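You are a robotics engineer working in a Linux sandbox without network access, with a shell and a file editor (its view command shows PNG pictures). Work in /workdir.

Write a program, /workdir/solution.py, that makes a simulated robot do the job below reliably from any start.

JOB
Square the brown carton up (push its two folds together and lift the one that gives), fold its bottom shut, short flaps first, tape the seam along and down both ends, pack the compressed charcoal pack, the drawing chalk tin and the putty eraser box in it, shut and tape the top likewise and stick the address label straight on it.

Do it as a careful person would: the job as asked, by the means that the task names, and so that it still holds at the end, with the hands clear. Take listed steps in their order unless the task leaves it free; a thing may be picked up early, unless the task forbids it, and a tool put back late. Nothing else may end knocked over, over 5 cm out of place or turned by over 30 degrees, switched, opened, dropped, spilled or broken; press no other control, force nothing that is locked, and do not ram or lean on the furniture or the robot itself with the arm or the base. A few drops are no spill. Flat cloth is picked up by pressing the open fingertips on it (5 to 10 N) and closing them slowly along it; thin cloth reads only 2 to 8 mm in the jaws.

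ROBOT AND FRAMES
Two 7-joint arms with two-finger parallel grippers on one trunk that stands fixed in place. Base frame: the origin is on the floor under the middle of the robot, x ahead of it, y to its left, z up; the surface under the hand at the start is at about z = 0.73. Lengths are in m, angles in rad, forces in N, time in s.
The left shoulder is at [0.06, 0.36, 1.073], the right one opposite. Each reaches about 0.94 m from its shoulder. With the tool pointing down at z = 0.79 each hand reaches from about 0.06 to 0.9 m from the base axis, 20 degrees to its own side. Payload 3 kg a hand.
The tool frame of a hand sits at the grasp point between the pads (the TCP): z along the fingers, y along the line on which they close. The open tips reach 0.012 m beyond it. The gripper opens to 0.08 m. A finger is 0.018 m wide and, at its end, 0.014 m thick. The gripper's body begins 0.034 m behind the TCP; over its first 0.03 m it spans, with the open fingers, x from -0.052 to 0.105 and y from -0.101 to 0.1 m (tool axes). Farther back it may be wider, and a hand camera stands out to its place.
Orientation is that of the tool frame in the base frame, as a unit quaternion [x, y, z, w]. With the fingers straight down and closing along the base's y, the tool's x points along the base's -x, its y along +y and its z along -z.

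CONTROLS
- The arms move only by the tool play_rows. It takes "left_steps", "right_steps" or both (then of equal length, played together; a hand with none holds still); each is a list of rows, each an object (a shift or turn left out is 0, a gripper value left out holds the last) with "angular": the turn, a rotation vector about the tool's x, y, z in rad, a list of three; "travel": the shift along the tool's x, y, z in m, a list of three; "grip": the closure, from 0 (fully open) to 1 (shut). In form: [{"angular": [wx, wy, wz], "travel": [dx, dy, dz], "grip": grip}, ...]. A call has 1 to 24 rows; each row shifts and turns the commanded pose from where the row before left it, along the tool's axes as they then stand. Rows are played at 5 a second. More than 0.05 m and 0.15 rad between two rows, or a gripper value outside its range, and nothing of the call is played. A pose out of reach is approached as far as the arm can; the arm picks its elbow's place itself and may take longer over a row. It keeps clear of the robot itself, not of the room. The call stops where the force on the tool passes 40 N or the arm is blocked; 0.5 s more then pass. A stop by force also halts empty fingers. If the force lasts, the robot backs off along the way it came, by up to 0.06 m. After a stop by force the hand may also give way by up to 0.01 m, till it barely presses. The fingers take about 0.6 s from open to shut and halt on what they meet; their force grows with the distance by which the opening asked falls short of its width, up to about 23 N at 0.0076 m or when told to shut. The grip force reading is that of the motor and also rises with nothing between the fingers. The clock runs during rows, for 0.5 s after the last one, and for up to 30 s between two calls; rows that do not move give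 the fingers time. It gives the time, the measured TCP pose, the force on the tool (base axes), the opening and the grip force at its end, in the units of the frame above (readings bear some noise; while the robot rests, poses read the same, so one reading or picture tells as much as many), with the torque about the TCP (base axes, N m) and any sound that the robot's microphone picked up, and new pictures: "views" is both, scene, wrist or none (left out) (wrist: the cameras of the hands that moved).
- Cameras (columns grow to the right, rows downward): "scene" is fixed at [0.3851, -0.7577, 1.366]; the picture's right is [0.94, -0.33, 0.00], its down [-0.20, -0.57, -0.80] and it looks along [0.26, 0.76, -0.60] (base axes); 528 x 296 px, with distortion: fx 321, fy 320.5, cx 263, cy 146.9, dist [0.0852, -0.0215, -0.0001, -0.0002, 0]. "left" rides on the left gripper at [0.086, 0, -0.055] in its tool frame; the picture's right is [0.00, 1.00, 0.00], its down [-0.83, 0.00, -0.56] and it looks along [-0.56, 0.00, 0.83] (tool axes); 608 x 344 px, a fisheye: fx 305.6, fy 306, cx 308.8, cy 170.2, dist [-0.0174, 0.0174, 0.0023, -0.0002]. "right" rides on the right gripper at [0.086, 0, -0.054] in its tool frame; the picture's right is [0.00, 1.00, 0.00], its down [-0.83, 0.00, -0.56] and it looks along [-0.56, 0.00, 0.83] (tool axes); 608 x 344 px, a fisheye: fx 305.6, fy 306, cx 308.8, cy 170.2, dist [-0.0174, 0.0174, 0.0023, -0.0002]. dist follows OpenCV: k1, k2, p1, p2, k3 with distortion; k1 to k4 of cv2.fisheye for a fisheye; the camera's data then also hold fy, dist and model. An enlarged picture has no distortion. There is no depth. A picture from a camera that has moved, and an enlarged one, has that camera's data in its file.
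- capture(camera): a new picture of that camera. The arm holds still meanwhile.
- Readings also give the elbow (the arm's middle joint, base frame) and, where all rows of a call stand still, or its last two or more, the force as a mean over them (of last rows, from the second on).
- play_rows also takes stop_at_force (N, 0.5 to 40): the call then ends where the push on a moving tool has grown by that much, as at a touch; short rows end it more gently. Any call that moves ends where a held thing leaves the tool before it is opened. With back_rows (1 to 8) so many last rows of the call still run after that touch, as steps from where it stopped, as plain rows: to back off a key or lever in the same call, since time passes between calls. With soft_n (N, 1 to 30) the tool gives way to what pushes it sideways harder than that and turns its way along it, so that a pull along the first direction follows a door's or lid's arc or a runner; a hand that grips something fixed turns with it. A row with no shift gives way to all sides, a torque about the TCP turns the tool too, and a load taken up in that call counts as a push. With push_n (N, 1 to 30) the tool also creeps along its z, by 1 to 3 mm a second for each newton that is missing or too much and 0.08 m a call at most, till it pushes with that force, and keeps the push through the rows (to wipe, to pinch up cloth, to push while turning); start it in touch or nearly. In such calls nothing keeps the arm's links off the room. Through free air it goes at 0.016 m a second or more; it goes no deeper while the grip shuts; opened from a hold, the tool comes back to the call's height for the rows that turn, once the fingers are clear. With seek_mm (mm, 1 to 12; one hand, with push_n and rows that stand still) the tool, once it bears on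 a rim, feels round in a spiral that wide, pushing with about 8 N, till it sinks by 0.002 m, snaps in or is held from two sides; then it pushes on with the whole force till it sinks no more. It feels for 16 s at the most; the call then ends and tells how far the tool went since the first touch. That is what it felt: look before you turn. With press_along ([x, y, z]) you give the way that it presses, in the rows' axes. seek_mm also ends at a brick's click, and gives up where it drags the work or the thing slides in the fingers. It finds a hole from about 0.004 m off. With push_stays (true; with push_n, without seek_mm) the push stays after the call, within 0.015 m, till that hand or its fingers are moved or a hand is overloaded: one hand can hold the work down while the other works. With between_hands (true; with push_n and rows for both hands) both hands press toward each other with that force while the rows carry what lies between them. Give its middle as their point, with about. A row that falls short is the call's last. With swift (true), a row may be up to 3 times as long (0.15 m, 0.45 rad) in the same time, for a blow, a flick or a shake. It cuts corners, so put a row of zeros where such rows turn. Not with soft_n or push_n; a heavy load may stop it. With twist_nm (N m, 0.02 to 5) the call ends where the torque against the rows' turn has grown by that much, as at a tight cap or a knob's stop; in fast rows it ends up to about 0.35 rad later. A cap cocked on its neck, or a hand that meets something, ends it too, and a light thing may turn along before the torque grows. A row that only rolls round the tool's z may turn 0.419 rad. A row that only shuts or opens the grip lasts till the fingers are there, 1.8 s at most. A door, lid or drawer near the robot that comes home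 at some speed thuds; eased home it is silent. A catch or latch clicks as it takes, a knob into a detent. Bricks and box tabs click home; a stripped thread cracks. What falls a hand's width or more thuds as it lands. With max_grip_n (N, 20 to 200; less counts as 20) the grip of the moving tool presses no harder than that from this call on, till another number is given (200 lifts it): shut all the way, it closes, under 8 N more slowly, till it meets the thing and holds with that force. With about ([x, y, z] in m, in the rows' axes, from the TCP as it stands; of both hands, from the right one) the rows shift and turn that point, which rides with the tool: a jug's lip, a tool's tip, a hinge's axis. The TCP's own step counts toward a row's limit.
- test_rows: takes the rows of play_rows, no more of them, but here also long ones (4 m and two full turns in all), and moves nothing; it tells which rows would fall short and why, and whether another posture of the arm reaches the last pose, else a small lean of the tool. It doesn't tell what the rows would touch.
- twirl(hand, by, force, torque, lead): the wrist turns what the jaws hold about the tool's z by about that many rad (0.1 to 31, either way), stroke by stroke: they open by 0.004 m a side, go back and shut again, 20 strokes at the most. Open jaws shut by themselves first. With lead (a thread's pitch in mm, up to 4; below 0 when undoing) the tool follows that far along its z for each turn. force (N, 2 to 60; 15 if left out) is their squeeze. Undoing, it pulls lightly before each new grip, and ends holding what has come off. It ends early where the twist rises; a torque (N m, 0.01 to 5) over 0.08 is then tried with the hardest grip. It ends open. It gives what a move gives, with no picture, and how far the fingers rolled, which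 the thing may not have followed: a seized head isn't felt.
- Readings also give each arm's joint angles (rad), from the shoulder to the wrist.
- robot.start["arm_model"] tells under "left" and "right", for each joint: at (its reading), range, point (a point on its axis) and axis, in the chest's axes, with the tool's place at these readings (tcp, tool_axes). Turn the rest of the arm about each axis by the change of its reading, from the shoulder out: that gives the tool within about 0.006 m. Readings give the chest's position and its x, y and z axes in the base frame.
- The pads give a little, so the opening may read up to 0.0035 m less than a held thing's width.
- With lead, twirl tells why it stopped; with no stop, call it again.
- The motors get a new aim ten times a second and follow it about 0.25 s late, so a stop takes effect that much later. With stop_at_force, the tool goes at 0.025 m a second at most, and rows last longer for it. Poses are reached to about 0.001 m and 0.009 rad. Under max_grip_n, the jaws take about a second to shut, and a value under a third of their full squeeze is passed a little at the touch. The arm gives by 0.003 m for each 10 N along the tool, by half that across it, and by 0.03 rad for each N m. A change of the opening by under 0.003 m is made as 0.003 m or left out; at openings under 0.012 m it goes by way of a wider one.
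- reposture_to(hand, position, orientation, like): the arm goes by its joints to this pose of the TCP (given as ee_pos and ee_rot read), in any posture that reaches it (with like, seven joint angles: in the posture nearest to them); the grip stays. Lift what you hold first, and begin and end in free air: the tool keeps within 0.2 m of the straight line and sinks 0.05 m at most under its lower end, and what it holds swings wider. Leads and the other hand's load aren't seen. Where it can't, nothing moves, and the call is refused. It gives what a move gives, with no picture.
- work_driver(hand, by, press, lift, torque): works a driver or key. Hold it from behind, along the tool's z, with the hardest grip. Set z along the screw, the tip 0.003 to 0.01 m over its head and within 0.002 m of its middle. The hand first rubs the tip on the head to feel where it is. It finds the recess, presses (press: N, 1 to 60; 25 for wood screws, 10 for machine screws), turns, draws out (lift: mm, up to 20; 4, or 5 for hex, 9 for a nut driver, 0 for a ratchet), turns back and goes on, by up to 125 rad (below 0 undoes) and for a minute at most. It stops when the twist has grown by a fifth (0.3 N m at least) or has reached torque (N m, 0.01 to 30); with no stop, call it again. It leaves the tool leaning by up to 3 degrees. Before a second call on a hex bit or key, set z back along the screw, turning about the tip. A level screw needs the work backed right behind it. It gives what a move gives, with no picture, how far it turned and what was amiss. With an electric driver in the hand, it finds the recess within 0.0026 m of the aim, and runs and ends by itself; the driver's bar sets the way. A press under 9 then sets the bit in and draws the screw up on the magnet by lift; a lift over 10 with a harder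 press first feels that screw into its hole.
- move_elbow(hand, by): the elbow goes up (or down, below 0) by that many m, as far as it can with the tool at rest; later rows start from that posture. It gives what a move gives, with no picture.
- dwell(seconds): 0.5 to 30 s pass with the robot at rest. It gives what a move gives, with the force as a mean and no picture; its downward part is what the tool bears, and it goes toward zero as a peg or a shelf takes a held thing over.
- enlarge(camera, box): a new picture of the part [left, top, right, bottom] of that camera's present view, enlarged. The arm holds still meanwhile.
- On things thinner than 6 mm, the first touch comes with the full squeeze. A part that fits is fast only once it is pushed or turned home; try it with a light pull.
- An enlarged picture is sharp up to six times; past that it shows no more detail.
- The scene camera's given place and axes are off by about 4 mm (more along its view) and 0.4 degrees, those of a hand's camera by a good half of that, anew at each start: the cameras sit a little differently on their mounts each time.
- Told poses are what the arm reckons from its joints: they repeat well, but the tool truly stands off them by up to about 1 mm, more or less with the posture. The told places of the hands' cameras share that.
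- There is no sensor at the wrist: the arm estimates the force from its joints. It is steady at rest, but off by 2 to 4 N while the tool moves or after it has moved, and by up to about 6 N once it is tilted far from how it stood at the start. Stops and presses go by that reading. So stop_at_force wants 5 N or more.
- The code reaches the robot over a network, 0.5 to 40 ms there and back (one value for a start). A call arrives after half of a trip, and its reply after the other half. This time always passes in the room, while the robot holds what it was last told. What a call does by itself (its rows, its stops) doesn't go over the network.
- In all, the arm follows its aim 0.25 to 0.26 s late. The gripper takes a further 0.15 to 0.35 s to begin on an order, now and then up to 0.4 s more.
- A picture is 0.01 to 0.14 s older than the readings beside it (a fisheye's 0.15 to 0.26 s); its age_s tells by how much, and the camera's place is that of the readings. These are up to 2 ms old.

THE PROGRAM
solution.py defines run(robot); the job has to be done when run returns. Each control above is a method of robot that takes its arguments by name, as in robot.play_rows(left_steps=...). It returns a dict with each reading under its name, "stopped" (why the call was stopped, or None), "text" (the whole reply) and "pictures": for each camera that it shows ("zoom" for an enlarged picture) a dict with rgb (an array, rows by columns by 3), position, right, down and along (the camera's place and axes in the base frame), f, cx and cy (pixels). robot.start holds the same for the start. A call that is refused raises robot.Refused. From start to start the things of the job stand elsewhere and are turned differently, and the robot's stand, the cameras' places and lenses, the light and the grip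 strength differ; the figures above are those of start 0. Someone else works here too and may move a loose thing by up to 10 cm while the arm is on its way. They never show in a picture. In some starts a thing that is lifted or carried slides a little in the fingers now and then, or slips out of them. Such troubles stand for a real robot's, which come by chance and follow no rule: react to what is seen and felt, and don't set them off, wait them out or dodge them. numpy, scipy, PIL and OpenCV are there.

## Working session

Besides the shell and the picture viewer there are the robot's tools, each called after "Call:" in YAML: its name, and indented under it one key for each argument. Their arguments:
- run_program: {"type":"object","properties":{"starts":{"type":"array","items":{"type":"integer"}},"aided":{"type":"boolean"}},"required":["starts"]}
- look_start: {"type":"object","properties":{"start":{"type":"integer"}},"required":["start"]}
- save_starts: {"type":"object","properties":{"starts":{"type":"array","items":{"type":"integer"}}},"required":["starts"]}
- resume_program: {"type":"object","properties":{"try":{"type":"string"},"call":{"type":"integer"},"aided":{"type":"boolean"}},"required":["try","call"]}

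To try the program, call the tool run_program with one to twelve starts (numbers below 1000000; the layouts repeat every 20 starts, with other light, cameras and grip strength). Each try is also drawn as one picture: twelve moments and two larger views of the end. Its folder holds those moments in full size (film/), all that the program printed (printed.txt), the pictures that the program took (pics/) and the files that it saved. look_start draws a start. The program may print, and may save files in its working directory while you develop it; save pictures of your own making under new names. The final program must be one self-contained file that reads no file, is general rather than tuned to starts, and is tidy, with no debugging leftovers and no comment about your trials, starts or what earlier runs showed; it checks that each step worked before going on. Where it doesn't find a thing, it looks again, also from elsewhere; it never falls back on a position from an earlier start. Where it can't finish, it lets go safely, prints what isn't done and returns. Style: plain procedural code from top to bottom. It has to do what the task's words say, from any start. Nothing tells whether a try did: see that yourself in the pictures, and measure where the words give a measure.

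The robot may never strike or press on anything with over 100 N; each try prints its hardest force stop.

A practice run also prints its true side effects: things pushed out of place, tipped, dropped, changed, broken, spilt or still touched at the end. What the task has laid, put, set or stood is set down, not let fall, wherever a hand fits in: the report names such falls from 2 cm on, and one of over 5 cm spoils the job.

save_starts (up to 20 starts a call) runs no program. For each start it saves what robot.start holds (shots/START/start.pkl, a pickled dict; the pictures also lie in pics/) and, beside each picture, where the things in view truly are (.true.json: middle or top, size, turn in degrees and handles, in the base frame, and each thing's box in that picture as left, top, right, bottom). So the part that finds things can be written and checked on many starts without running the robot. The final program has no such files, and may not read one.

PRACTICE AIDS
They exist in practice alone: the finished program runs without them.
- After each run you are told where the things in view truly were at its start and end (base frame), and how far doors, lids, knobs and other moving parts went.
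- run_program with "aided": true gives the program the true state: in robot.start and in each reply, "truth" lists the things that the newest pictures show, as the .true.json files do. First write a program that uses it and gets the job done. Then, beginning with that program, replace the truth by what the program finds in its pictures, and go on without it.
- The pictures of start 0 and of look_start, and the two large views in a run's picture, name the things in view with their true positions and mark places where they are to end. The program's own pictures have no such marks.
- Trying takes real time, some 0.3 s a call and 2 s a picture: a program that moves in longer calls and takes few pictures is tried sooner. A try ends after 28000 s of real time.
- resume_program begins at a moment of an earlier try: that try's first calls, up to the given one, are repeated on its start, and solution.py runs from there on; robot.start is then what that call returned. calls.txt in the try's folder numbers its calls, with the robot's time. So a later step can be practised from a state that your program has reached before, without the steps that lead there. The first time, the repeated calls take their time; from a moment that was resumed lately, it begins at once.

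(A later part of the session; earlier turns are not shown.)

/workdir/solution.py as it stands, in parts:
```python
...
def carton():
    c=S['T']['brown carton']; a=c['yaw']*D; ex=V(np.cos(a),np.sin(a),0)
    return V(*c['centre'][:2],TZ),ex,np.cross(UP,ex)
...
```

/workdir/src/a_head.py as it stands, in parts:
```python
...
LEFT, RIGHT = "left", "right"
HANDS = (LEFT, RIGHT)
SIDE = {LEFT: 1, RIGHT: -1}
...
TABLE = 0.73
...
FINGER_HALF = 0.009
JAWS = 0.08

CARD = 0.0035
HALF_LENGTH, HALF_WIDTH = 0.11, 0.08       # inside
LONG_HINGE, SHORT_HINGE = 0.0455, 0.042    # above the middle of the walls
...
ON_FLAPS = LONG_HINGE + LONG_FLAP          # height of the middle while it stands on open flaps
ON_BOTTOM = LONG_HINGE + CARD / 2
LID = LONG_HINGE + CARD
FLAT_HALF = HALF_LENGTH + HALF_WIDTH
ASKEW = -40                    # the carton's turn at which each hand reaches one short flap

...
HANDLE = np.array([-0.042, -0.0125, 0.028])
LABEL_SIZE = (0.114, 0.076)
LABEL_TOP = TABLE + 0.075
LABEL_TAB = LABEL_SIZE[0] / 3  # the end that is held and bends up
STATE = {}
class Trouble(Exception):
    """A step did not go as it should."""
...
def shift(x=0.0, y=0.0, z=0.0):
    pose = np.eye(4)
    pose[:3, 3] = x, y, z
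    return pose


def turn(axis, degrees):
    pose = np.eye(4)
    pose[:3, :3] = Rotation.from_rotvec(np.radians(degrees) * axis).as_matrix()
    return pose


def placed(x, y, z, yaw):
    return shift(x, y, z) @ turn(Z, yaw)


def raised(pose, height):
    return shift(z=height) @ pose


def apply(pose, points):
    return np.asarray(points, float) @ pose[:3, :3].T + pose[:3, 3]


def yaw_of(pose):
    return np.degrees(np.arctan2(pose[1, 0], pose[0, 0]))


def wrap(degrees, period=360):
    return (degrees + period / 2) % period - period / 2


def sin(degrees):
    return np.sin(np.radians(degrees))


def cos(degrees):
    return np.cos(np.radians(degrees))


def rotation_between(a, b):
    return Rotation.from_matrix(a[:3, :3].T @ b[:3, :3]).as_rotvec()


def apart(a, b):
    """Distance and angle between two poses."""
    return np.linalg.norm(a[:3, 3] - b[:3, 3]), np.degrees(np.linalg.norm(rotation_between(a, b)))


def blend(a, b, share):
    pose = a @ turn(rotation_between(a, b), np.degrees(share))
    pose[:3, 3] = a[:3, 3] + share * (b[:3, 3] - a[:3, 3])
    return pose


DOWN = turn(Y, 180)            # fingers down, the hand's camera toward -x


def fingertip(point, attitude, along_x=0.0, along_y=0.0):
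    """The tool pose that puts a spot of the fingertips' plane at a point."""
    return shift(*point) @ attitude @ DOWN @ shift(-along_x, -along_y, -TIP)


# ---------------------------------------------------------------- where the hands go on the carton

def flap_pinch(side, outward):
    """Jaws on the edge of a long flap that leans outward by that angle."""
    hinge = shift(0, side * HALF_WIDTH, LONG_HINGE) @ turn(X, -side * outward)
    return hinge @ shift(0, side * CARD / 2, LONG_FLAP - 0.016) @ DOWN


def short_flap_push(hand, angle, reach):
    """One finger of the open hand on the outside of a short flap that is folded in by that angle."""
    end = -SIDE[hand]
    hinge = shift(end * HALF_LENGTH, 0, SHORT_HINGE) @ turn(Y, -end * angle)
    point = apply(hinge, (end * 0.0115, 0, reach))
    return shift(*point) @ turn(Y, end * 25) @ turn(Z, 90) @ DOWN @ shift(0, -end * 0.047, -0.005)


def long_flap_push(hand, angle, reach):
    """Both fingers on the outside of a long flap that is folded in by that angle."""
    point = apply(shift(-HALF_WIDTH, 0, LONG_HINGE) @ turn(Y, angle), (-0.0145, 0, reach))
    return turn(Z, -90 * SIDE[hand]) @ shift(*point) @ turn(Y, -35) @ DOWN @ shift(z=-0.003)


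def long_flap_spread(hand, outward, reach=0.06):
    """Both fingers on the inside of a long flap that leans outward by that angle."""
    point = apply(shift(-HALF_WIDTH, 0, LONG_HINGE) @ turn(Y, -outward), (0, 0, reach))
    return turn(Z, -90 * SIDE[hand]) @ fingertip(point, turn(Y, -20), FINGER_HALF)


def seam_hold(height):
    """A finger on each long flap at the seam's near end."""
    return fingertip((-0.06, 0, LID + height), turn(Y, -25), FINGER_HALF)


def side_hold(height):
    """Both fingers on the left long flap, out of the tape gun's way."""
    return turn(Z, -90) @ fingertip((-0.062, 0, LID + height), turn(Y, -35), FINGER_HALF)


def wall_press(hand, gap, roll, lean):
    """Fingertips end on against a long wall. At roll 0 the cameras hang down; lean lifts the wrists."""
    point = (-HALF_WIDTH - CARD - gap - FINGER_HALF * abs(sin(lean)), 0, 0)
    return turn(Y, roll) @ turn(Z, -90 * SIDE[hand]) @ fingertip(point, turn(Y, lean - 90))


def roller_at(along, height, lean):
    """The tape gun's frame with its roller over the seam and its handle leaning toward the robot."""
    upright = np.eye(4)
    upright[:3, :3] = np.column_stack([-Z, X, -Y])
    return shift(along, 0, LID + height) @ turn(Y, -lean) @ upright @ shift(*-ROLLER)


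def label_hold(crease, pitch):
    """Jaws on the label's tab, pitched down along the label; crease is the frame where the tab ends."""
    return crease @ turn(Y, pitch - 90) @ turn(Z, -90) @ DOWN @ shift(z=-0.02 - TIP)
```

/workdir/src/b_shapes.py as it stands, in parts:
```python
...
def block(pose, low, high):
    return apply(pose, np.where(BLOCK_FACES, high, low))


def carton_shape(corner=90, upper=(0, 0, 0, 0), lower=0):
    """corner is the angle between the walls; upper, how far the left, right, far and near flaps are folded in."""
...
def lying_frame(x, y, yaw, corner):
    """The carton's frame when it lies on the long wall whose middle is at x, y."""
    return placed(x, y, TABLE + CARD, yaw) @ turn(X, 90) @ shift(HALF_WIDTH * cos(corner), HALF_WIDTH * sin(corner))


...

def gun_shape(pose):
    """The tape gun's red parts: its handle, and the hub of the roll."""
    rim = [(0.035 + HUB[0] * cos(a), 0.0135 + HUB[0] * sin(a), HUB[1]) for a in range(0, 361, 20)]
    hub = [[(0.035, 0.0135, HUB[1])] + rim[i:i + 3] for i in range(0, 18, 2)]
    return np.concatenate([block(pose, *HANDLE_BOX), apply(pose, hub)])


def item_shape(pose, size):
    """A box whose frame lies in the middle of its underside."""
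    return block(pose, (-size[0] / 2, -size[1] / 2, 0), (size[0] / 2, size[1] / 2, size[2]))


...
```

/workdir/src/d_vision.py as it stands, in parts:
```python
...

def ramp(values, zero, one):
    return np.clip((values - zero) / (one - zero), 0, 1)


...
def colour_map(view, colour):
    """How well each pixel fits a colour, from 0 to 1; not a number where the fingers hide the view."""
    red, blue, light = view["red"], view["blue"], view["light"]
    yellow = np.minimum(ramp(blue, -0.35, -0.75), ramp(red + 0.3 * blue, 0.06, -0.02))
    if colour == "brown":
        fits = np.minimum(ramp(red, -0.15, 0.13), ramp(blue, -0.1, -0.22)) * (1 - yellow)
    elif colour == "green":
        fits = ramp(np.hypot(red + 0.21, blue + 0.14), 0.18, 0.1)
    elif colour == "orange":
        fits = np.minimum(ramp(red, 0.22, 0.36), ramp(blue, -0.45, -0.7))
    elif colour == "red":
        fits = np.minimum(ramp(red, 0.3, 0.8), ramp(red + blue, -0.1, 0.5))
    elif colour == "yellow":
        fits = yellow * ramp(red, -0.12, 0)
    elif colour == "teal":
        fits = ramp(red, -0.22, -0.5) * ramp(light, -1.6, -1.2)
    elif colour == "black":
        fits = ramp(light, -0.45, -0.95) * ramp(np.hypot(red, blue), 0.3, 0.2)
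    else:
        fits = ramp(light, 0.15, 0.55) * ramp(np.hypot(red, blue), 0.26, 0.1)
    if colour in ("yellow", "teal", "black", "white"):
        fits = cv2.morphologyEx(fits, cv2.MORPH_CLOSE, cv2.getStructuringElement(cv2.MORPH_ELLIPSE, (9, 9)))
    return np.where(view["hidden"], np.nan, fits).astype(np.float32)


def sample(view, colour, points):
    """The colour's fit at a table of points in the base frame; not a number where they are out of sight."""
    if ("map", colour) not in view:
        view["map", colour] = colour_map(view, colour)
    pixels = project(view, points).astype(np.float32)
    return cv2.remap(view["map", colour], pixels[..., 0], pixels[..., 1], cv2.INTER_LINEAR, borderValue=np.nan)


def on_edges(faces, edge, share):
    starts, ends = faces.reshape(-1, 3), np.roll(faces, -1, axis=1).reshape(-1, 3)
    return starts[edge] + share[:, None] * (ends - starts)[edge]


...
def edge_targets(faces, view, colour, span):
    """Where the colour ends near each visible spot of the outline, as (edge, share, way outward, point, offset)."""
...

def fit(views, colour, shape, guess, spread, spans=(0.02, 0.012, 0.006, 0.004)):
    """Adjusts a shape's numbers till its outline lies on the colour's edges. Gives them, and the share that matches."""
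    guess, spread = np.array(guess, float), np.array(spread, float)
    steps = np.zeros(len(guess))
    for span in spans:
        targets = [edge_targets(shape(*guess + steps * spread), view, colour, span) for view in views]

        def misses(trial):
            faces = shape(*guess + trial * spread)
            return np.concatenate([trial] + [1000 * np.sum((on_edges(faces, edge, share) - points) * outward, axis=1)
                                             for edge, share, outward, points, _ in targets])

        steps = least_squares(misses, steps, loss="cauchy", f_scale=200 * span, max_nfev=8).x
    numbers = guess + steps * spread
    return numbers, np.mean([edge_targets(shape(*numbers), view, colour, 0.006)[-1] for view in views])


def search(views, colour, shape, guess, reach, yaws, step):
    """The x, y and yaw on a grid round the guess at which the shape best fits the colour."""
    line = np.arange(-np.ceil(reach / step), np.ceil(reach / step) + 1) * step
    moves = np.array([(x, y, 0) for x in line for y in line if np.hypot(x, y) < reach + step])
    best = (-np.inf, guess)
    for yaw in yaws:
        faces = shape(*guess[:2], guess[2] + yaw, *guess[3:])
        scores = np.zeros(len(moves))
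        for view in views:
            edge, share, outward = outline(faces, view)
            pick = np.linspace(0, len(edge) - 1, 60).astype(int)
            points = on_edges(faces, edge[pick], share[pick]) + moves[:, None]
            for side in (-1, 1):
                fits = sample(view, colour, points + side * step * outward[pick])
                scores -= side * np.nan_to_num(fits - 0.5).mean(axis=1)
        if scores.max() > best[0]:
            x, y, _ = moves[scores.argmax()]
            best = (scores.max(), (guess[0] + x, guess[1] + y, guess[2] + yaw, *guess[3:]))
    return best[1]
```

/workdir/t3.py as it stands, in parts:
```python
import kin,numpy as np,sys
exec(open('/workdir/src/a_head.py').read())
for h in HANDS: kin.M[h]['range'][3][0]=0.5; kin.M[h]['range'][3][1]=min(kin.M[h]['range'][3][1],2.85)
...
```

View /workdir/v/a.png

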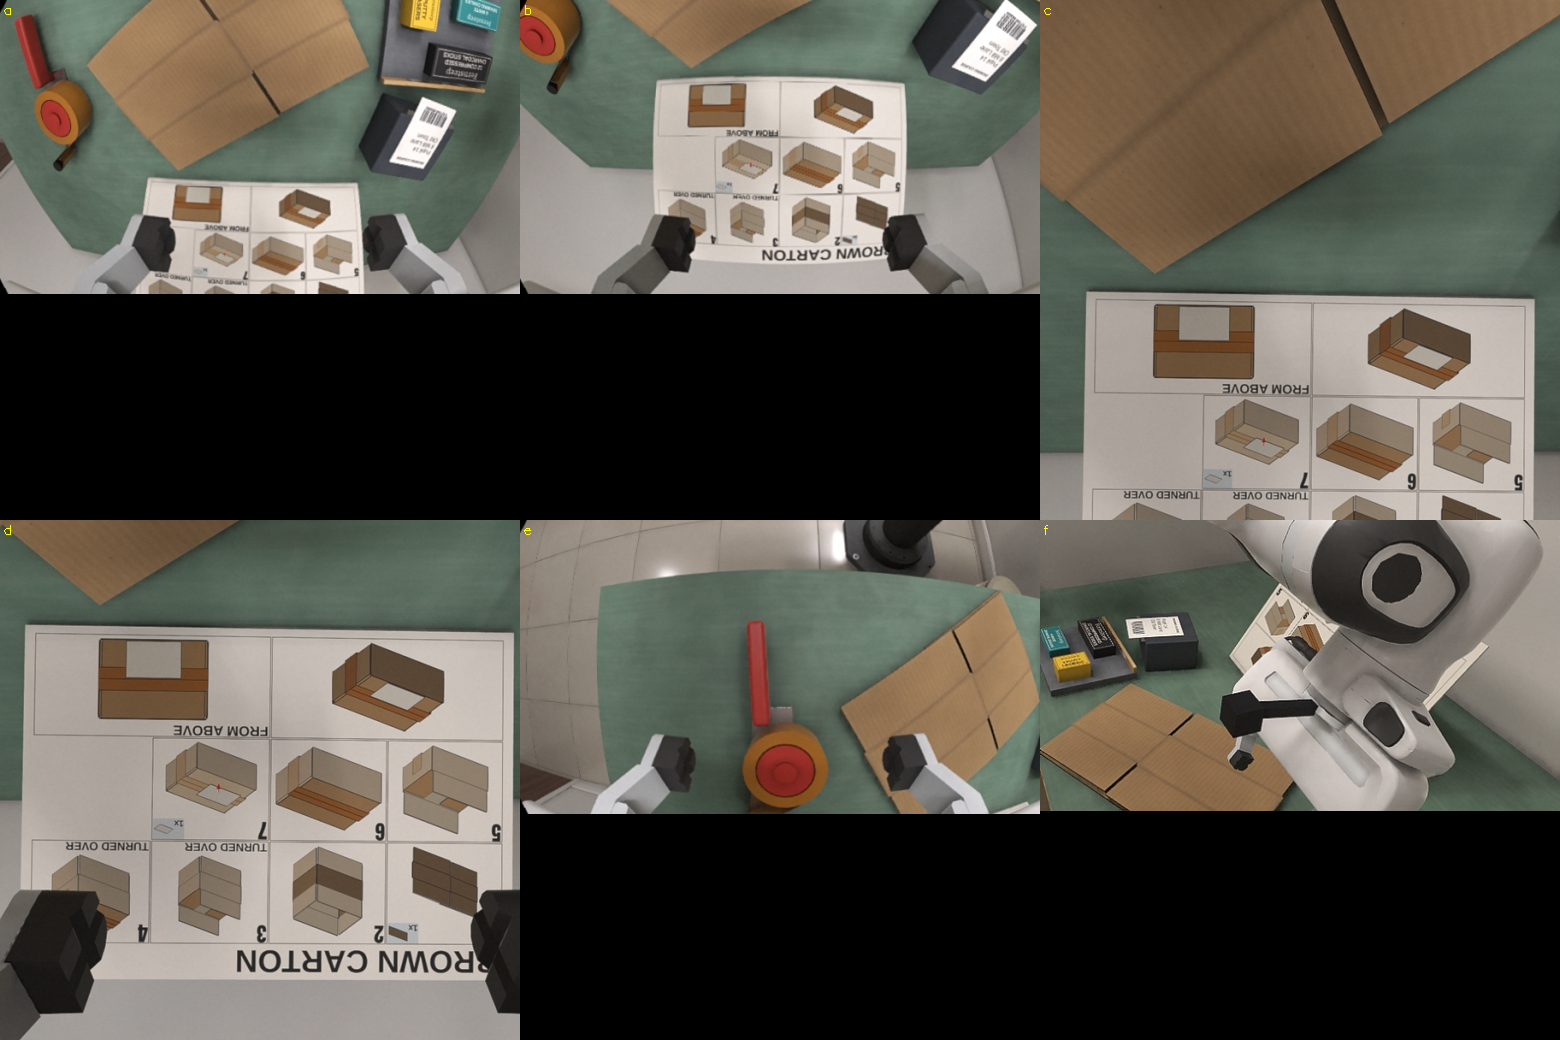

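```bash
cd /workdir; cat > src/c_robot.py <<'E'
# ---------------------------------------------------------------- moving

def call(control, **arguments):
    reply = getattr(STATE["robot"], control)(**arguments)
    STATE["readings"].update(reply)
    return reply


def reading(hand, name):
    return STATE["readings"][f"{hand}_{name}"]


def force(hand):
    return np.array(reading(hand, "contact_force"))


def tool(hand):
    pose = shift(*reading(hand, "ee_pos"))
    pose[:3, :3] = Rotation.from_quat(reading(hand, "ee_rot")).as_matrix()
    return pose


def aim(hand):
    return STATE["aim"][hand]


def play(paths, speed=0.22, spin=40, gap=None, touch=None):
    """Takes the hands through their poses in step. With touch, tells whether a push of that force ended the move."""
    hands = list(paths)
    track = [[aim(hand) for hand in hands]]
    for goals in zip(*paths.values()):
        legs = list(zip(track[-1], goals))
        seconds = max(np.max(np.divide(apart(*leg), (speed, spin))) for leg in legs)
        count = max(1, int(np.ceil(5 * seconds - 1e-6)))
        track += [[blend(*leg, (row + 1) / count) for leg in legs] for row in range(count)]

    for first in range(1, len(track), 24):
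        arguments = {"stop_at_force": touch} if touch else {}
        for index, hand in enumerate(hands):
            poses = [row[index] for row in track[first - 1:first + 24]]
            arguments[f"{hand}_steps"] = [
                {"travel": (np.linalg.inv(a) @ b)[:3, 3].tolist(), "angular": rotation_between(a, b).tolist(),
                 **({} if gap is None else {"grip": 1 - gap / JAWS})} for a, b in zip(poses, poses[1:])]
            STATE["aim"][hand] = poses[-1]
        reply = call("play_rows", **arguments)
        STATE["heard"] += reply["text"]
        short = "out of reach" in reply["text"] or any(apart(tool(hand), aim(hand))[0] > 0.025 for hand in hands)
        if reply["stopped"] or short:
            STATE["aim"].update({hand: tool(hand) for hand in hands})
            if touch and reply["stopped"]:
                return True
            raise Trouble(reply["stopped"] or "a pose is out of reach")
    return False


def move(hand, *poses, **options):
    return play({hand: poses}, **options)


def both(pose_of, rows, **options):
    """Moves both hands through pose_of(hand, *row)."""
    return play({hand: [pose_of(hand, *row) for row in rows] for hand in HANDS}, **options)


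def set_jaws(hand, gap):
    move(hand, aim(hand), gap=gap)
    return reading(hand, "opening")


def lean_and_heading(pose):
    """Splits a hand's attitude, so that its wrist can be led round the side on which it turns freely."""
    axis = np.cross(-Z, pose[:3, 2])
    size = np.linalg.norm(axis) + 1e-9
    lean = axis / size * np.degrees(np.arctan2(size, -pose[2, 2]))
    return lean, yaw_of(turn(lean, -1) @ pose @ DOWN)


def travel(goals, height=OVERHEAD, gap=None):
    """Takes each hand up to a height, over to its goal and down to it, and lets it settle there."""
    paths = {}
    for hand, goal in goals.items():
        ends = [np.r_[pose[:2, 3], max(pose[2, 3], height), np.r_[lean_and_heading(pose)]] for pose in (aim(hand), goal)]
        paths[hand] = [shift(*spot[:3]) @ turn(spot[3:6], 1) @ turn(Z, spot[6]) @ DOWN
                       for spot in np.linspace(*ends, 4)] + [goal] * 3
    play(paths, gap=gap)
    STATE["aim"].update({hand: tool(hand) for hand in goals})


def rest(*hands):
    goals = {hand: REST[hand] for hand in hands if apart(aim(hand), REST[hand])[0] > 0.01}
    if goals:
        travel(goals)


def expect(condition, complaint):
    if not condition:
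        raise Trouble(complaint)


E
python3 - <<'E'
import re
s=open('/workdir/src/a_head.py').read()
s=s.replace('''JAWS = 0.08
''','''JAWS = 0.08
CAMERA = np.array([0.086, 0, -0.055])      # in the tool's frame
OVERHEAD = TABLE + 0.31        # a hand this high clears the carton on its open flaps
''')
s=s.replace('''DOWN = turn(Y, 180)            # fingers down, the hand's camera toward -x
''','''DOWN = turn(Y, 180)            # fingers down, the hand's camera toward -x
REST = {LEFT: shift(0.48, 0.16, 1.1) @ DOWN, RIGHT: shift(0.48, -0.58, 1.1) @ DOWN}
''')
s=s.replace('''

# ---------------------------------------------------------------- where the hands go on the carton
''','''

def lookout(point, heading, distance, dip):
    """The tool pose whose camera has a point in the part of its picture that the fingers leave free."""
    eye = placed(*point, heading) @ shift(-distance * cos(dip), 0, distance * sin(dip))
    return eye @ turn(Y, dip - 64) @ DOWN @ shift(*-CAMERA)


# ---------------------------------------------------------------- where the hands go on the carton

def near_fold_stop(corner, squeeze=0.0):
    """Both fingers against the flat carton's near fold, giving room as the wall over it rises."""
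    room = max(FINGER_HALF, 0.051 + (CARD - 0.058 * cos(corner)) / sin(corner))
    return fingertip((squeeze - room, 0, 0.0015), shift())


def far_fold_lift(corner, squeeze=0.0, press=0.0, lean=25):
    """The far fold in the nook of one leaning finger; measured from the near fold, like near_fold_stop."""
    point = (2 * HALF_LENGTH + 2 * HALF_WIDTH * cos(corner) + 0.001 * sin(corner) - squeeze, 0,
             CARD + 2 * HALF_WIDTH * sin(corner) - 0.001 - press)
    return fingertip(point, turn(Y, np.interp(corner, (50, 90), (lean, 3))) @ turn(Z, 90), 0, -FOLD_GAP / 2)

''')
s=s.replace('''ASKEW = -40 ''','''FOLD_GAP = 0.05                # the jaws' opening while they square the carton up
ASKEW = -40 ''')
open('/workdir/src/a_head.py','w').write(s)
s=open('/workdir/src/b_shapes.py').read()
a=s.index('def gun_shape'); b=s.index('def item_shape')
s=s[:a]+'''def standing_shape(x, y, yaw, corner, *upper):
    return apply(placed(x, y, TABLE + ON_FLAPS, yaw), carton_shape(corner, upper))


def upright_shape(x, y, yaw, corner, *upper):
    return apply(placed(x, y, TABLE + ON_BOTTOM, yaw), carton_shape(corner, upper, 90))


def gun_shape(x, y, yaw):
    """The tape gun's red parts: its handle, and the hub of the roll."""
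    pose = placed(x, y, TABLE, yaw)
    rim = [HUB + HUB_RADIUS * np.array([cos(angle), sin(angle), 0]) for angle in range(0, 361, 20)]
    return np.concatenate([block(pose, *HANDLE_BOX), apply(pose, [[HUB] + rim[i:i + 3] for i in range(0, 18, 2)])])


def box_shape(size, foot):
    """The shape of a box of that size whose underside is at that height, by its x, y and yaw."""
    return lambda x, y, yaw: block(placed(x, y, foot, yaw), (-size[0] / 2, -size[1] / 2, 0),
                                   (size[0] / 2, size[1] / 2, size[2]))


def sheet_shape(size, height):
    return lambda x, y, yaw: box_shape((*size, 0), height)(x, y, yaw)[-1:]


'''
open('/workdir/src/b_shapes.py','w').write(s)
s=open('/workdir/src/a_head.py').read()
s=s.replace('''LABEL_SIZE = ''','''HANDLE_BOX = ((-0.155, -0.0235, 0.016), (-0.025, -0.0015, 0.044))
HUB, HUB_RADIUS = np.array([0.035, 0.0135, 0.06]), 0.038

BOARD = TABLE + 0.018
GOODS = {"charcoal pack": ("black", (0.13, 0.05, 0.024)),
         "chalk tin": ("teal", (0.095, 0.046, 0.022)),
         "eraser box": ("yellow", (0.066, 0.044, 0.034))}
LABEL_SIZE = ''',1)
open('/workdir/src/a_head.py','w').write(s)

s=open('/workdir/src/d_vision.py').read()
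s=s.replace('''    if colour == "brown":''','''    if colour == "light":
        fits = light
    elif colour == "brown":''')
a=s.index('def fit('); b=s.index('def search')
s=s[:a]+'''def mount_error(numbers):
    return shift(*numbers[:3]) @ turn(numbers[3:], 1)


def fit(views, colour, shape, guess, spread, mounts=False):
    """Adjusts a shape's numbers till its outline lies on the colour's edges. Gives them, and the share that matches.

    With mounts, six more numbers for each hand tell how its camera sits off the told place.
    """
    count = len(guess)
    guess = np.r_[guess, np.zeros(12 * mounts)]
    spread = np.r_[spread, np.tile(np.repeat((0.001, 0.1), 3), 2 * mounts)]

    def faces_in_views(steps):
        numbers = guess + steps * spread
        faces = shape(*numbers[:count])
        if not mounts:
            return [faces] * len(views)
        errors = dict(zip(HANDS, numbers[count:].reshape(2, 6)))
        return [apply(view["camera"] @ np.linalg.inv(view["told"] @ mount_error(errors[view["hand"]])), faces)
                for view in views]

    def misses(steps):
        return np.concatenate([steps] + [1000 * np.sum((on_edges(faces, edge, share) - points) * outward, axis=1)
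                                         for faces, (edge, share, outward, points, _) in zip(faces_in_views(steps), targets)])

    best = np.zeros(len(guess))
    for span in (0.02, 0.012, 0.006, 0.004):
        targets = [edge_targets(faces, view, colour, span) for faces, view in zip(faces_in_views(best), views)]
        best = least_squares(misses, best, loss="cauchy", f_scale=200 * span, max_nfev=8).x
    match = np.mean([edge_targets(faces, view, colour, 0.006)[-1] for faces, view in zip(faces_in_views(best), views)])
    return guess + best * spread, match


'''+s[b:].rstrip()+'''


def pictures(hands):
    return [make_view(hand, call("capture", camera=hand)["pictures"][hand], tool(hand), reading(hand, "opening"))
            for hand in hands]


def look_at(point, hands, heading, distance, dip):
    """Pictures of a point, each hand looking from its own side."""
    travel({hand: lookout(point, -SIDE[hand] * heading, distance, dip) for hand in hands})
    return pictures(hands)


def spot(views, colour, shape, guess, spread, reach=0.13, yaws=range(-30, 31, 10), step=0.012):
    """Fits a shape at the guess, and searches round it where that is no good."""
    numbers, match = fit(views, colour, shape, guess, spread)
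    if match > SURE:
        return numbers, match
    searched = fit(views, colour, shape, search(views, colour, shape, guess, reach, yaws, step), spread)
    return searched if searched[1] > match else (numbers, match)


def find_carton(shape, guess, spread, height):
    """Looks at the carton with both hands' cameras, from further sides if need be."""
    for heading, distance, reach in ((45, 0.45, 0.13), (65, 0.5, 0.2), (35, 0.55, 0.3)):
        STATE["views"] = look_at((*STATE["carton"][:2], TABLE + height), HANDS, heading, distance, 46)
        numbers, match = spot(STATE["views"], "brown", shape, (*STATE["carton"], *guess), (0.03, 0.03, 10, *spread), reach)
        if match > LIKELY:
            STATE["carton"] = numbers[:3]
            return numbers
    raise Trouble("the carton is not seen as it should be")


def find_small(hand, name, colour, shape, reach=0.13):
    """Looks for a thing with one hand's camera, from further sides if need be."""
    x, y, _ = STATE[name]
    for heading, distance, wider in ((0, 0.36, 0), (50, 0.4, 0.05), (-40, 0.5, 0.2)):
        views = look_at((x, y, TABLE + 0.03), [hand], heading, distance, 64)
        numbers, match = spot(views, colour, shape, STATE[name], (0.03, 0.03, 20), reach + wider, range(-180, 180, 15), 0.01)
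        if match > LIKELY:
            STATE[name] = numbers
            return
    raise Trouble(f"the {name} is not to be seen")


def hover_over(hand, name, colour, shape, hover_of, gap):
    """Brings a hand close to a thing, till a look from there shows the thing where the hand expects it."""
    for _ in range(4):
        travel({hand: hover_of(*STATE[name])}, TABLE + 0.2, gap)
        numbers, match = spot(pictures([hand]), colour, shape, STATE[name], (0.03, 0.03, 20), step=0.008)
        if match <= LIKELY:
            find_small(hand, name, colour, shape)
            continue
        distance, angle = apart(hover_of(*numbers), hover_of(*STATE[name]))
        STATE[name] = numbers
        if distance < 0.012 and angle < 6:
            return numbers
    raise Trouble(f"the {name} is not seen clearly enough")


'''
s=s.replace('''def ramp(''','''SURE, LIKELY = 0.8, 0.55       # shares of an outline that match


def ramp(''',1)
open('/workdir/src/d_vision.py','w').write(s)
E
cat > src/e_steps.py <<'E'
# ---------------------------------------------------------------- making room

def survey():
    """Finds the flat carton and the free part of the table, and learns how the hands' cameras sit."""
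    travel({LEFT: shift(0.38, -0.08, 1.12) @ DOWN, RIGHT: shift(0.38, -0.55, 1.12) @ DOWN})
    overview = pictures(HANDS)
    flat = search(overview, "brown", flat_shape, (0.62, -0.2, -90), 0.25, range(-90, 90, 10), 0.02)
    flat, match = fit(overview, "brown", flat_shape, flat, (0.03, 0.03, 10))
    STATE["carton"] = flat
    flat = find_flat()
    views = overview + STATE["views"] + look_at((*flat[:2], TABLE), HANDS, 105, 0.45, 46)
    numbers, match = fit(views, "brown", flat_shape, flat, (0.03, 0.03, 10), mounts=True)
    expect(match > LIKELY, "the pictures of the flat carton do not agree")
    STATE["mount"] = {hand: mount_error(error) for hand, error in zip(HANDS, numbers[3:].reshape(2, 6))}
    plan_places(overview, numbers[:3])


def find_flat():
    """The flat carton, turned so that x leads past the slot in its upper layer to the fold that lifts."""
    x, y, yaw = find_carton(flat_shape, (), (), 0)
    slot = np.array([[(along, side * across, 0.01) for along in np.arange(-0.038, -0.022, 0.001)]
                     for across in np.arange(0.06, 0.115, 0.005) for side in (-1, 1)])
    depth = []
    for end in (0, 180):
        light = np.concatenate([sample(view, "light", apply(placed(x, y, TABLE, yaw + end), slot)) for view in STATE["views"]])
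        depth.append(np.nanmean(np.ptp(light, axis=1)))
    if depth[1] > depth[0]:
        STATE["carton"], _ = fit(STATE["views"], "brown", flat_shape, (x, y, wrap(yaw + 180)), (0.03, 0.03, 10))
    return STATE["carton"]


def plan_places(overview, flat):
    """Sets the places for each part of the work by the table's edges and the things on its left."""
    xs, ys = np.arange(0.3, 0.9, 0.005), np.arange(-1.1, 0.3, 0.005)
    grid = np.stack(np.meshgrid(xs, ys, TABLE, indexing="ij"), axis=-1)[:, :, 0]
    left, right = (sample(view, "green", grid) for view in overview)
    patch = np.ones((5, 5), np.uint8)
    green = cv2.morphologyEx((np.fmax(left, right) > 0.5).astype(np.uint8), cv2.MORPH_OPEN, patch)
    expect(green.sum() > 2000, "the table is not seen")
    front = np.percentile(xs[green.argmax(axis=0)][green.any(axis=0)], 20)
    near = (xs > front + 0.02) & (xs < max(0.74, front + 0.25))
    right_edge = np.median(ys[green[near].argmax(axis=1)])

    on_flat = (np.abs(apply(np.linalg.inv(placed(flat[0], flat[1], 0, flat[2])), grid)[..., :2])
               < (FLAT_HALF + 0.008, ON_FLAPS + 0.008)).all(axis=-1)
    taken = cv2.morphologyEx(((left < 0.5) & ~on_flat & (ys > flat[1])).astype(np.uint8), cv2.MORPH_OPEN, patch)
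    limit = min(ys[taken[near].any(axis=0)], default=ys[-1])

    STATE["place"] = {"flat": (max(0.62, front + 0.155), min(limit, 0.1) - 0.12 - FLAT_HALF, -90),
                      "folding": (max(0.59, front + 0.09), min(-0.16, limit - 0.155), ASKEW),
                      "taping": (max(0.62, front + 0.125), min(-0.17, limit - 0.215), 0),
                      "turned": (max(0.56, front + 0.145), min(-0.22, limit - 0.29), 0),
                      "aside": (front + 0.19, max(right_edge + 0.085, -0.8), 0)}
    STATE["tape gun"] = search(overview[1:], "red", gun_shape, (front + 0.2, -0.5, 0), 0.25, range(-180, 180, 15), 0.01)
    STATE["address label"] = (front + 0.28, limit + 0.12, 0)
    STATE.update({name: (front + 0.12, limit + 0.11, 90) for name in GOODS})


def gun_grasp(x, y, yaw):
    return placed(x, y, TABLE, yaw) @ shift(*HANDLE) @ DOWN


def take_gun():
    found = hover_over(RIGHT, "tape gun", "red", gun_shape, lambda *gun: raised(gun_grasp(*gun), 0.17), 0.056)
    STATE["place"].setdefault("gun's own", found)
    grasp = gun_grasp(*found)
    move(RIGHT, raised(grasp, 0.055))
    expect(not move(RIGHT, grasp, touch=12), "the hand met something over the tape gun's handle")
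    expect(0.017 < set_jaws(RIGHT, 0) < 0.027, "the tape gun's handle is not in the jaws")
    STATE["held"][RIGHT] = "tape gun"
    move(RIGHT, raised(grasp, 0.1), speed=0.12)


def lay_gun(place):
    grasp = gun_grasp(*STATE["place"][place])
    travel({RIGHT: raised(grasp, 0.03)}, TABLE + 0.15)
    move(RIGHT, raised(grasp, -0.001), touch=10)
    set_jaws(RIGHT, 0.056)
    STATE["held"][RIGHT] = None
    STATE["tape gun"] = STATE["place"][place]
    move(RIGHT, raised(grasp, 0.17))


def gun_aside():
    rest(LEFT)
    take_gun()
    lay_gun("aside")


def lay_out_flat():
    """Slides the flat carton under two fingertips to where both its folds can be reached."""
    goal = STATE["place"]["flat"]
    for _ in range(4):
        x, y, yaw = find_flat()
        swing = np.clip(wrap(goal[2] - yaw), -90, 90)
        if np.hypot(x - goal[0], y - goal[1]) < 0.015 and abs(swing) < 6:
            return

        def press(x, y, heading):
            return fingertip((x, y, TABLE + 0.0045), turn(Z, heading))

        start, inner = press(x, y, -swing / 2), min(x, goal[0])
        travel({LEFT: REST[LEFT], RIGHT: raised(start, 0.03)}, gap=JAWS)
        move(RIGHT, start, speed=0.03)
        move(RIGHT, press(inner, goal[1], -swing / 2), press(inner, goal[1], swing / 2), press(*goal[:2], swing / 2),
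             speed=0.08, spin=25)
        move(RIGHT, raised(aim(RIGHT), 0.03), speed=0.08)
        STATE["carton"] = (*goal[:2], yaw + swing)
    raise Trouble("the flat carton does not slide into place")


# ---------------------------------------------------------------- making up the carton

def squeeze_force(frame):
    return (force(RIGHT) - force(LEFT)) @ frame[:3, 0] / 2


def break_folds_open(near, lean):
    """Pushes the two folds together and lifts the far one. Tells whether it gave."""
    def flat_pose(hand, squeeze, lift=0.0):
        if hand == LEFT:
            return near @ near_fold_stop(2, squeeze)
        point = (2 * FLAT_HALF - squeeze, 0, 0.0015 + 0.014 * sin(lean) + lift)
        return near @ fingertip(point, turn(Y, lean) @ turn(Z, 90), 0, -FOLD_GAP / 2)

    def rising_pose(hand, corner, squeeze):
        return near @ (near_fold_stop(corner, squeeze) if hand == LEFT else far_fold_lift(corner, squeeze, lean=lean))

    travel({hand: raised(flat_pose(hand, -0.011), 0.025) for hand in HANDS}, gap=FOLD_GAP)
    expect(not both(flat_pose, [(-0.011,)], touch=12), "a hand met something beside the flat carton")
    idle = squeeze_force(near)
    both(flat_pose, [(0.003,), (0.003, 0.018)], speed=0.025)
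    for squeeze in np.arange(0.005, 0.022, 0.002):
        both(flat_pose, [(squeeze, 0.018)], speed=0.025)
        if squeeze_force(near) - idle > 22:
            break
    both(rising_pose, [(14, squeeze), (20, squeeze / 2), (30, 0.001), (40, 0)], speed=0.05)
    if squeeze_force(near) - idle < 9:
        return True
    both(flat_pose, [(0.005, 0.03), (0.003,), (-0.011,)], speed=0.05)
    return False


def square_up():
    """Opens the flat carton into a tube, and bends it past square so that it springs back to square."""
    x, y, yaw = STATE["carton"]
    near = placed(x, y, TABLE, yaw) @ shift(-FLAT_HALF)
    expect(any(break_folds_open(near, lean) for lean in (25, 20, 30)), "neither fold of the flat carton gives")

    def pose(hand, corner, press=0.0):
        slid = near @ shift(np.interp(corner, (40, 90), (0, 0.04)))
        return slid @ (near_fold_stop(corner) if hand == LEFT else far_fold_lift(corner, press=press))

    both(pose, [(corner,) for corner in (50, 55, 60, 70, 80, 90)], speed=0.075)
    move(RIGHT, pose(RIGHT, 90, 0.003), speed=0.015)
    move(LEFT, *[near @ shift(-back, 0, up) @ np.linalg.inv(near) @ aim(LEFT) for back, up in ((0.02, 0), (0.06, 0.08), (0.2, 0.25))])
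    move(RIGHT, *[pose(RIGHT, corner, 0.003) for corner in range(95, 136, 5)], speed=0.05)
    call("dwell", seconds=8)
    move(RIGHT, *[pose(RIGHT, corner, 0.0025) for corner in range(130, 89, -5)], speed=0.05)
    move(RIGHT, pose(RIGHT, 90, -0.008), speed=0.01)
    STATE["carton"] = (*apply(near, (HALF_LENGTH + 0.055, 0, 0))[:2], yaw)
    corner = find_carton(lying_shape, (90,), (20,), 0.08)[3]
    expect(abs(corner - 90) < 12, "the carton does not stay square")


def stand_up():
    """Takes the lying tube by its upper flap and stands it on end, its bottom flaps up."""
    x, y, yaw, corner = find_carton(lying_shape, (90,), (20,), 0.08)
    goal = STATE["place"]["folding"]
    start = lying_frame(x, y, yaw, corner) @ shift(HALF_WIDTH * cos(corner)) @ flap_pinch(1, 0)
    end = placed(goal[0], goal[1], TABLE + ON_FLAPS, ASKEW) @ flap_pinch(1, 0)
    rest(RIGHT)
    travel({LEFT: start @ shift(z=-0.05)}, gap=0.056)
    move(LEFT, start, speed=0.1)
    pinch_flap(LEFT)

    between = np.array([min(goal[0], 0.58), goal[1] + 0.03])
    path = []
    for pitch, share, room in ((15, 0, 0.003), (30, 0, 0.008), (45, 0, 0.01), (60, 0, 0.01),
                               (75, 0.1, 0.012), (90, 0.4, 0.015), (90, 1, 0.015)):
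        height = TABLE + room + ON_FLAPS * sin(pitch) + (HALF_WIDTH + CARD) * cos(pitch)
        pose = placed(0, 0, height, yaw + share * (ASKEW - yaw)) @ turn(X, 90 - pitch) @ flap_pinch(1, 0)
        pose[:2, 3] = start[:2, 3] + (between - start[:2, 3]) * pitch / 90 + (end[:2, 3] - between) * share
        path.append(pose)
    move(LEFT, *path, speed=0.1, spin=28)
    move(LEFT, end, speed=0.025)
    release_flap(LEFT)
    STATE.update(carton=goal, flaps=(0, 0, 0, 0), upright=False)
    find_box()


def pinch_flap(hand):
    expect(0.0015 < set_jaws(hand, 0) < 0.006, "the flap is not in the jaws")
    STATE["held"][hand] = "carton"


def release_flap(hand):
    set_jaws(hand, 0.04)
    STATE["held"][hand] = None
    move(hand, aim(hand) @ shift(z=-0.05))


def box_frame(x, y, yaw):
    return placed(x, y, TABLE + (ON_BOTTOM if STATE["upright"] else ON_FLAPS), yaw)


def find_box():
    """The frame of the carton as it stands. Notes how far its upper flaps are folded in."""
    shape = upright_shape if STATE["upright"] else standing_shape
    numbers = find_carton(shape, (90, *STATE["flaps"]), (4, 10, 10, 10, 10), 0.07 if STATE["upright"] else 0.14)
    STATE["flaps"] = tuple(numbers[4:])
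    return box_frame(*numbers[:3])


def carry(place):
    """Takes the standing carton by its right flap to a place."""
    find_box()
    start, goal = np.array(STATE["carton"]), np.array(STATE["place"][place])
    if np.hypot(*(start - goal)[:2]) < 0.012 and abs(start[2] - goal[2]) < 5:
        return
    grasp = flap_pinch(-1, -STATE["flaps"][1])
    lift = 0 if STATE["packed"] else 0.004
    travel({LEFT: REST[LEFT], RIGHT: box_frame(*start) @ grasp @ shift(z=-0.05)}, gap=0.048)
    move(RIGHT, box_frame(*start) @ grasp, speed=0.1)
    pinch_flap(RIGHT)
    move(RIGHT, *[raised(box_frame(*spot), lift) @ grasp for spot in np.linspace(start, goal, 5)],
         box_frame(*goal) @ grasp, speed=0.075, spin=23)
    release_flap(RIGHT)
    STATE["carton"] = goal
    x, y = find_box()[:2, 3]
    expect(np.hypot(x - goal[0], y - goal[1]) < 0.03 and abs(STATE["carton"][2] - goal[2]) < 12, "the carton did not follow the hand")


def fold_short_flaps():
    """Both hands bend the short flaps well past level, so that they spring back to level."""
    carry("folding")
    box = box_frame(*STATE["carton"])

    def pose(hand, angle):
        return box @ short_flap_push(hand, angle, np.interp(angle, (0, 90, 150), (0.06, 0.05, 0.04)))

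    travel({hand: raised(pose(hand, -25), 0.04) for hand in HANDS}, TABLE + 0.33, JAWS)
    both(pose, [(angle,) for angle in (-25, *range(0, 141, 10), 153)], speed=0.05)
    call("dwell", seconds=8)
    both(pose, [(angle,) for angle in range(140, 59, -10)], speed=0.1)
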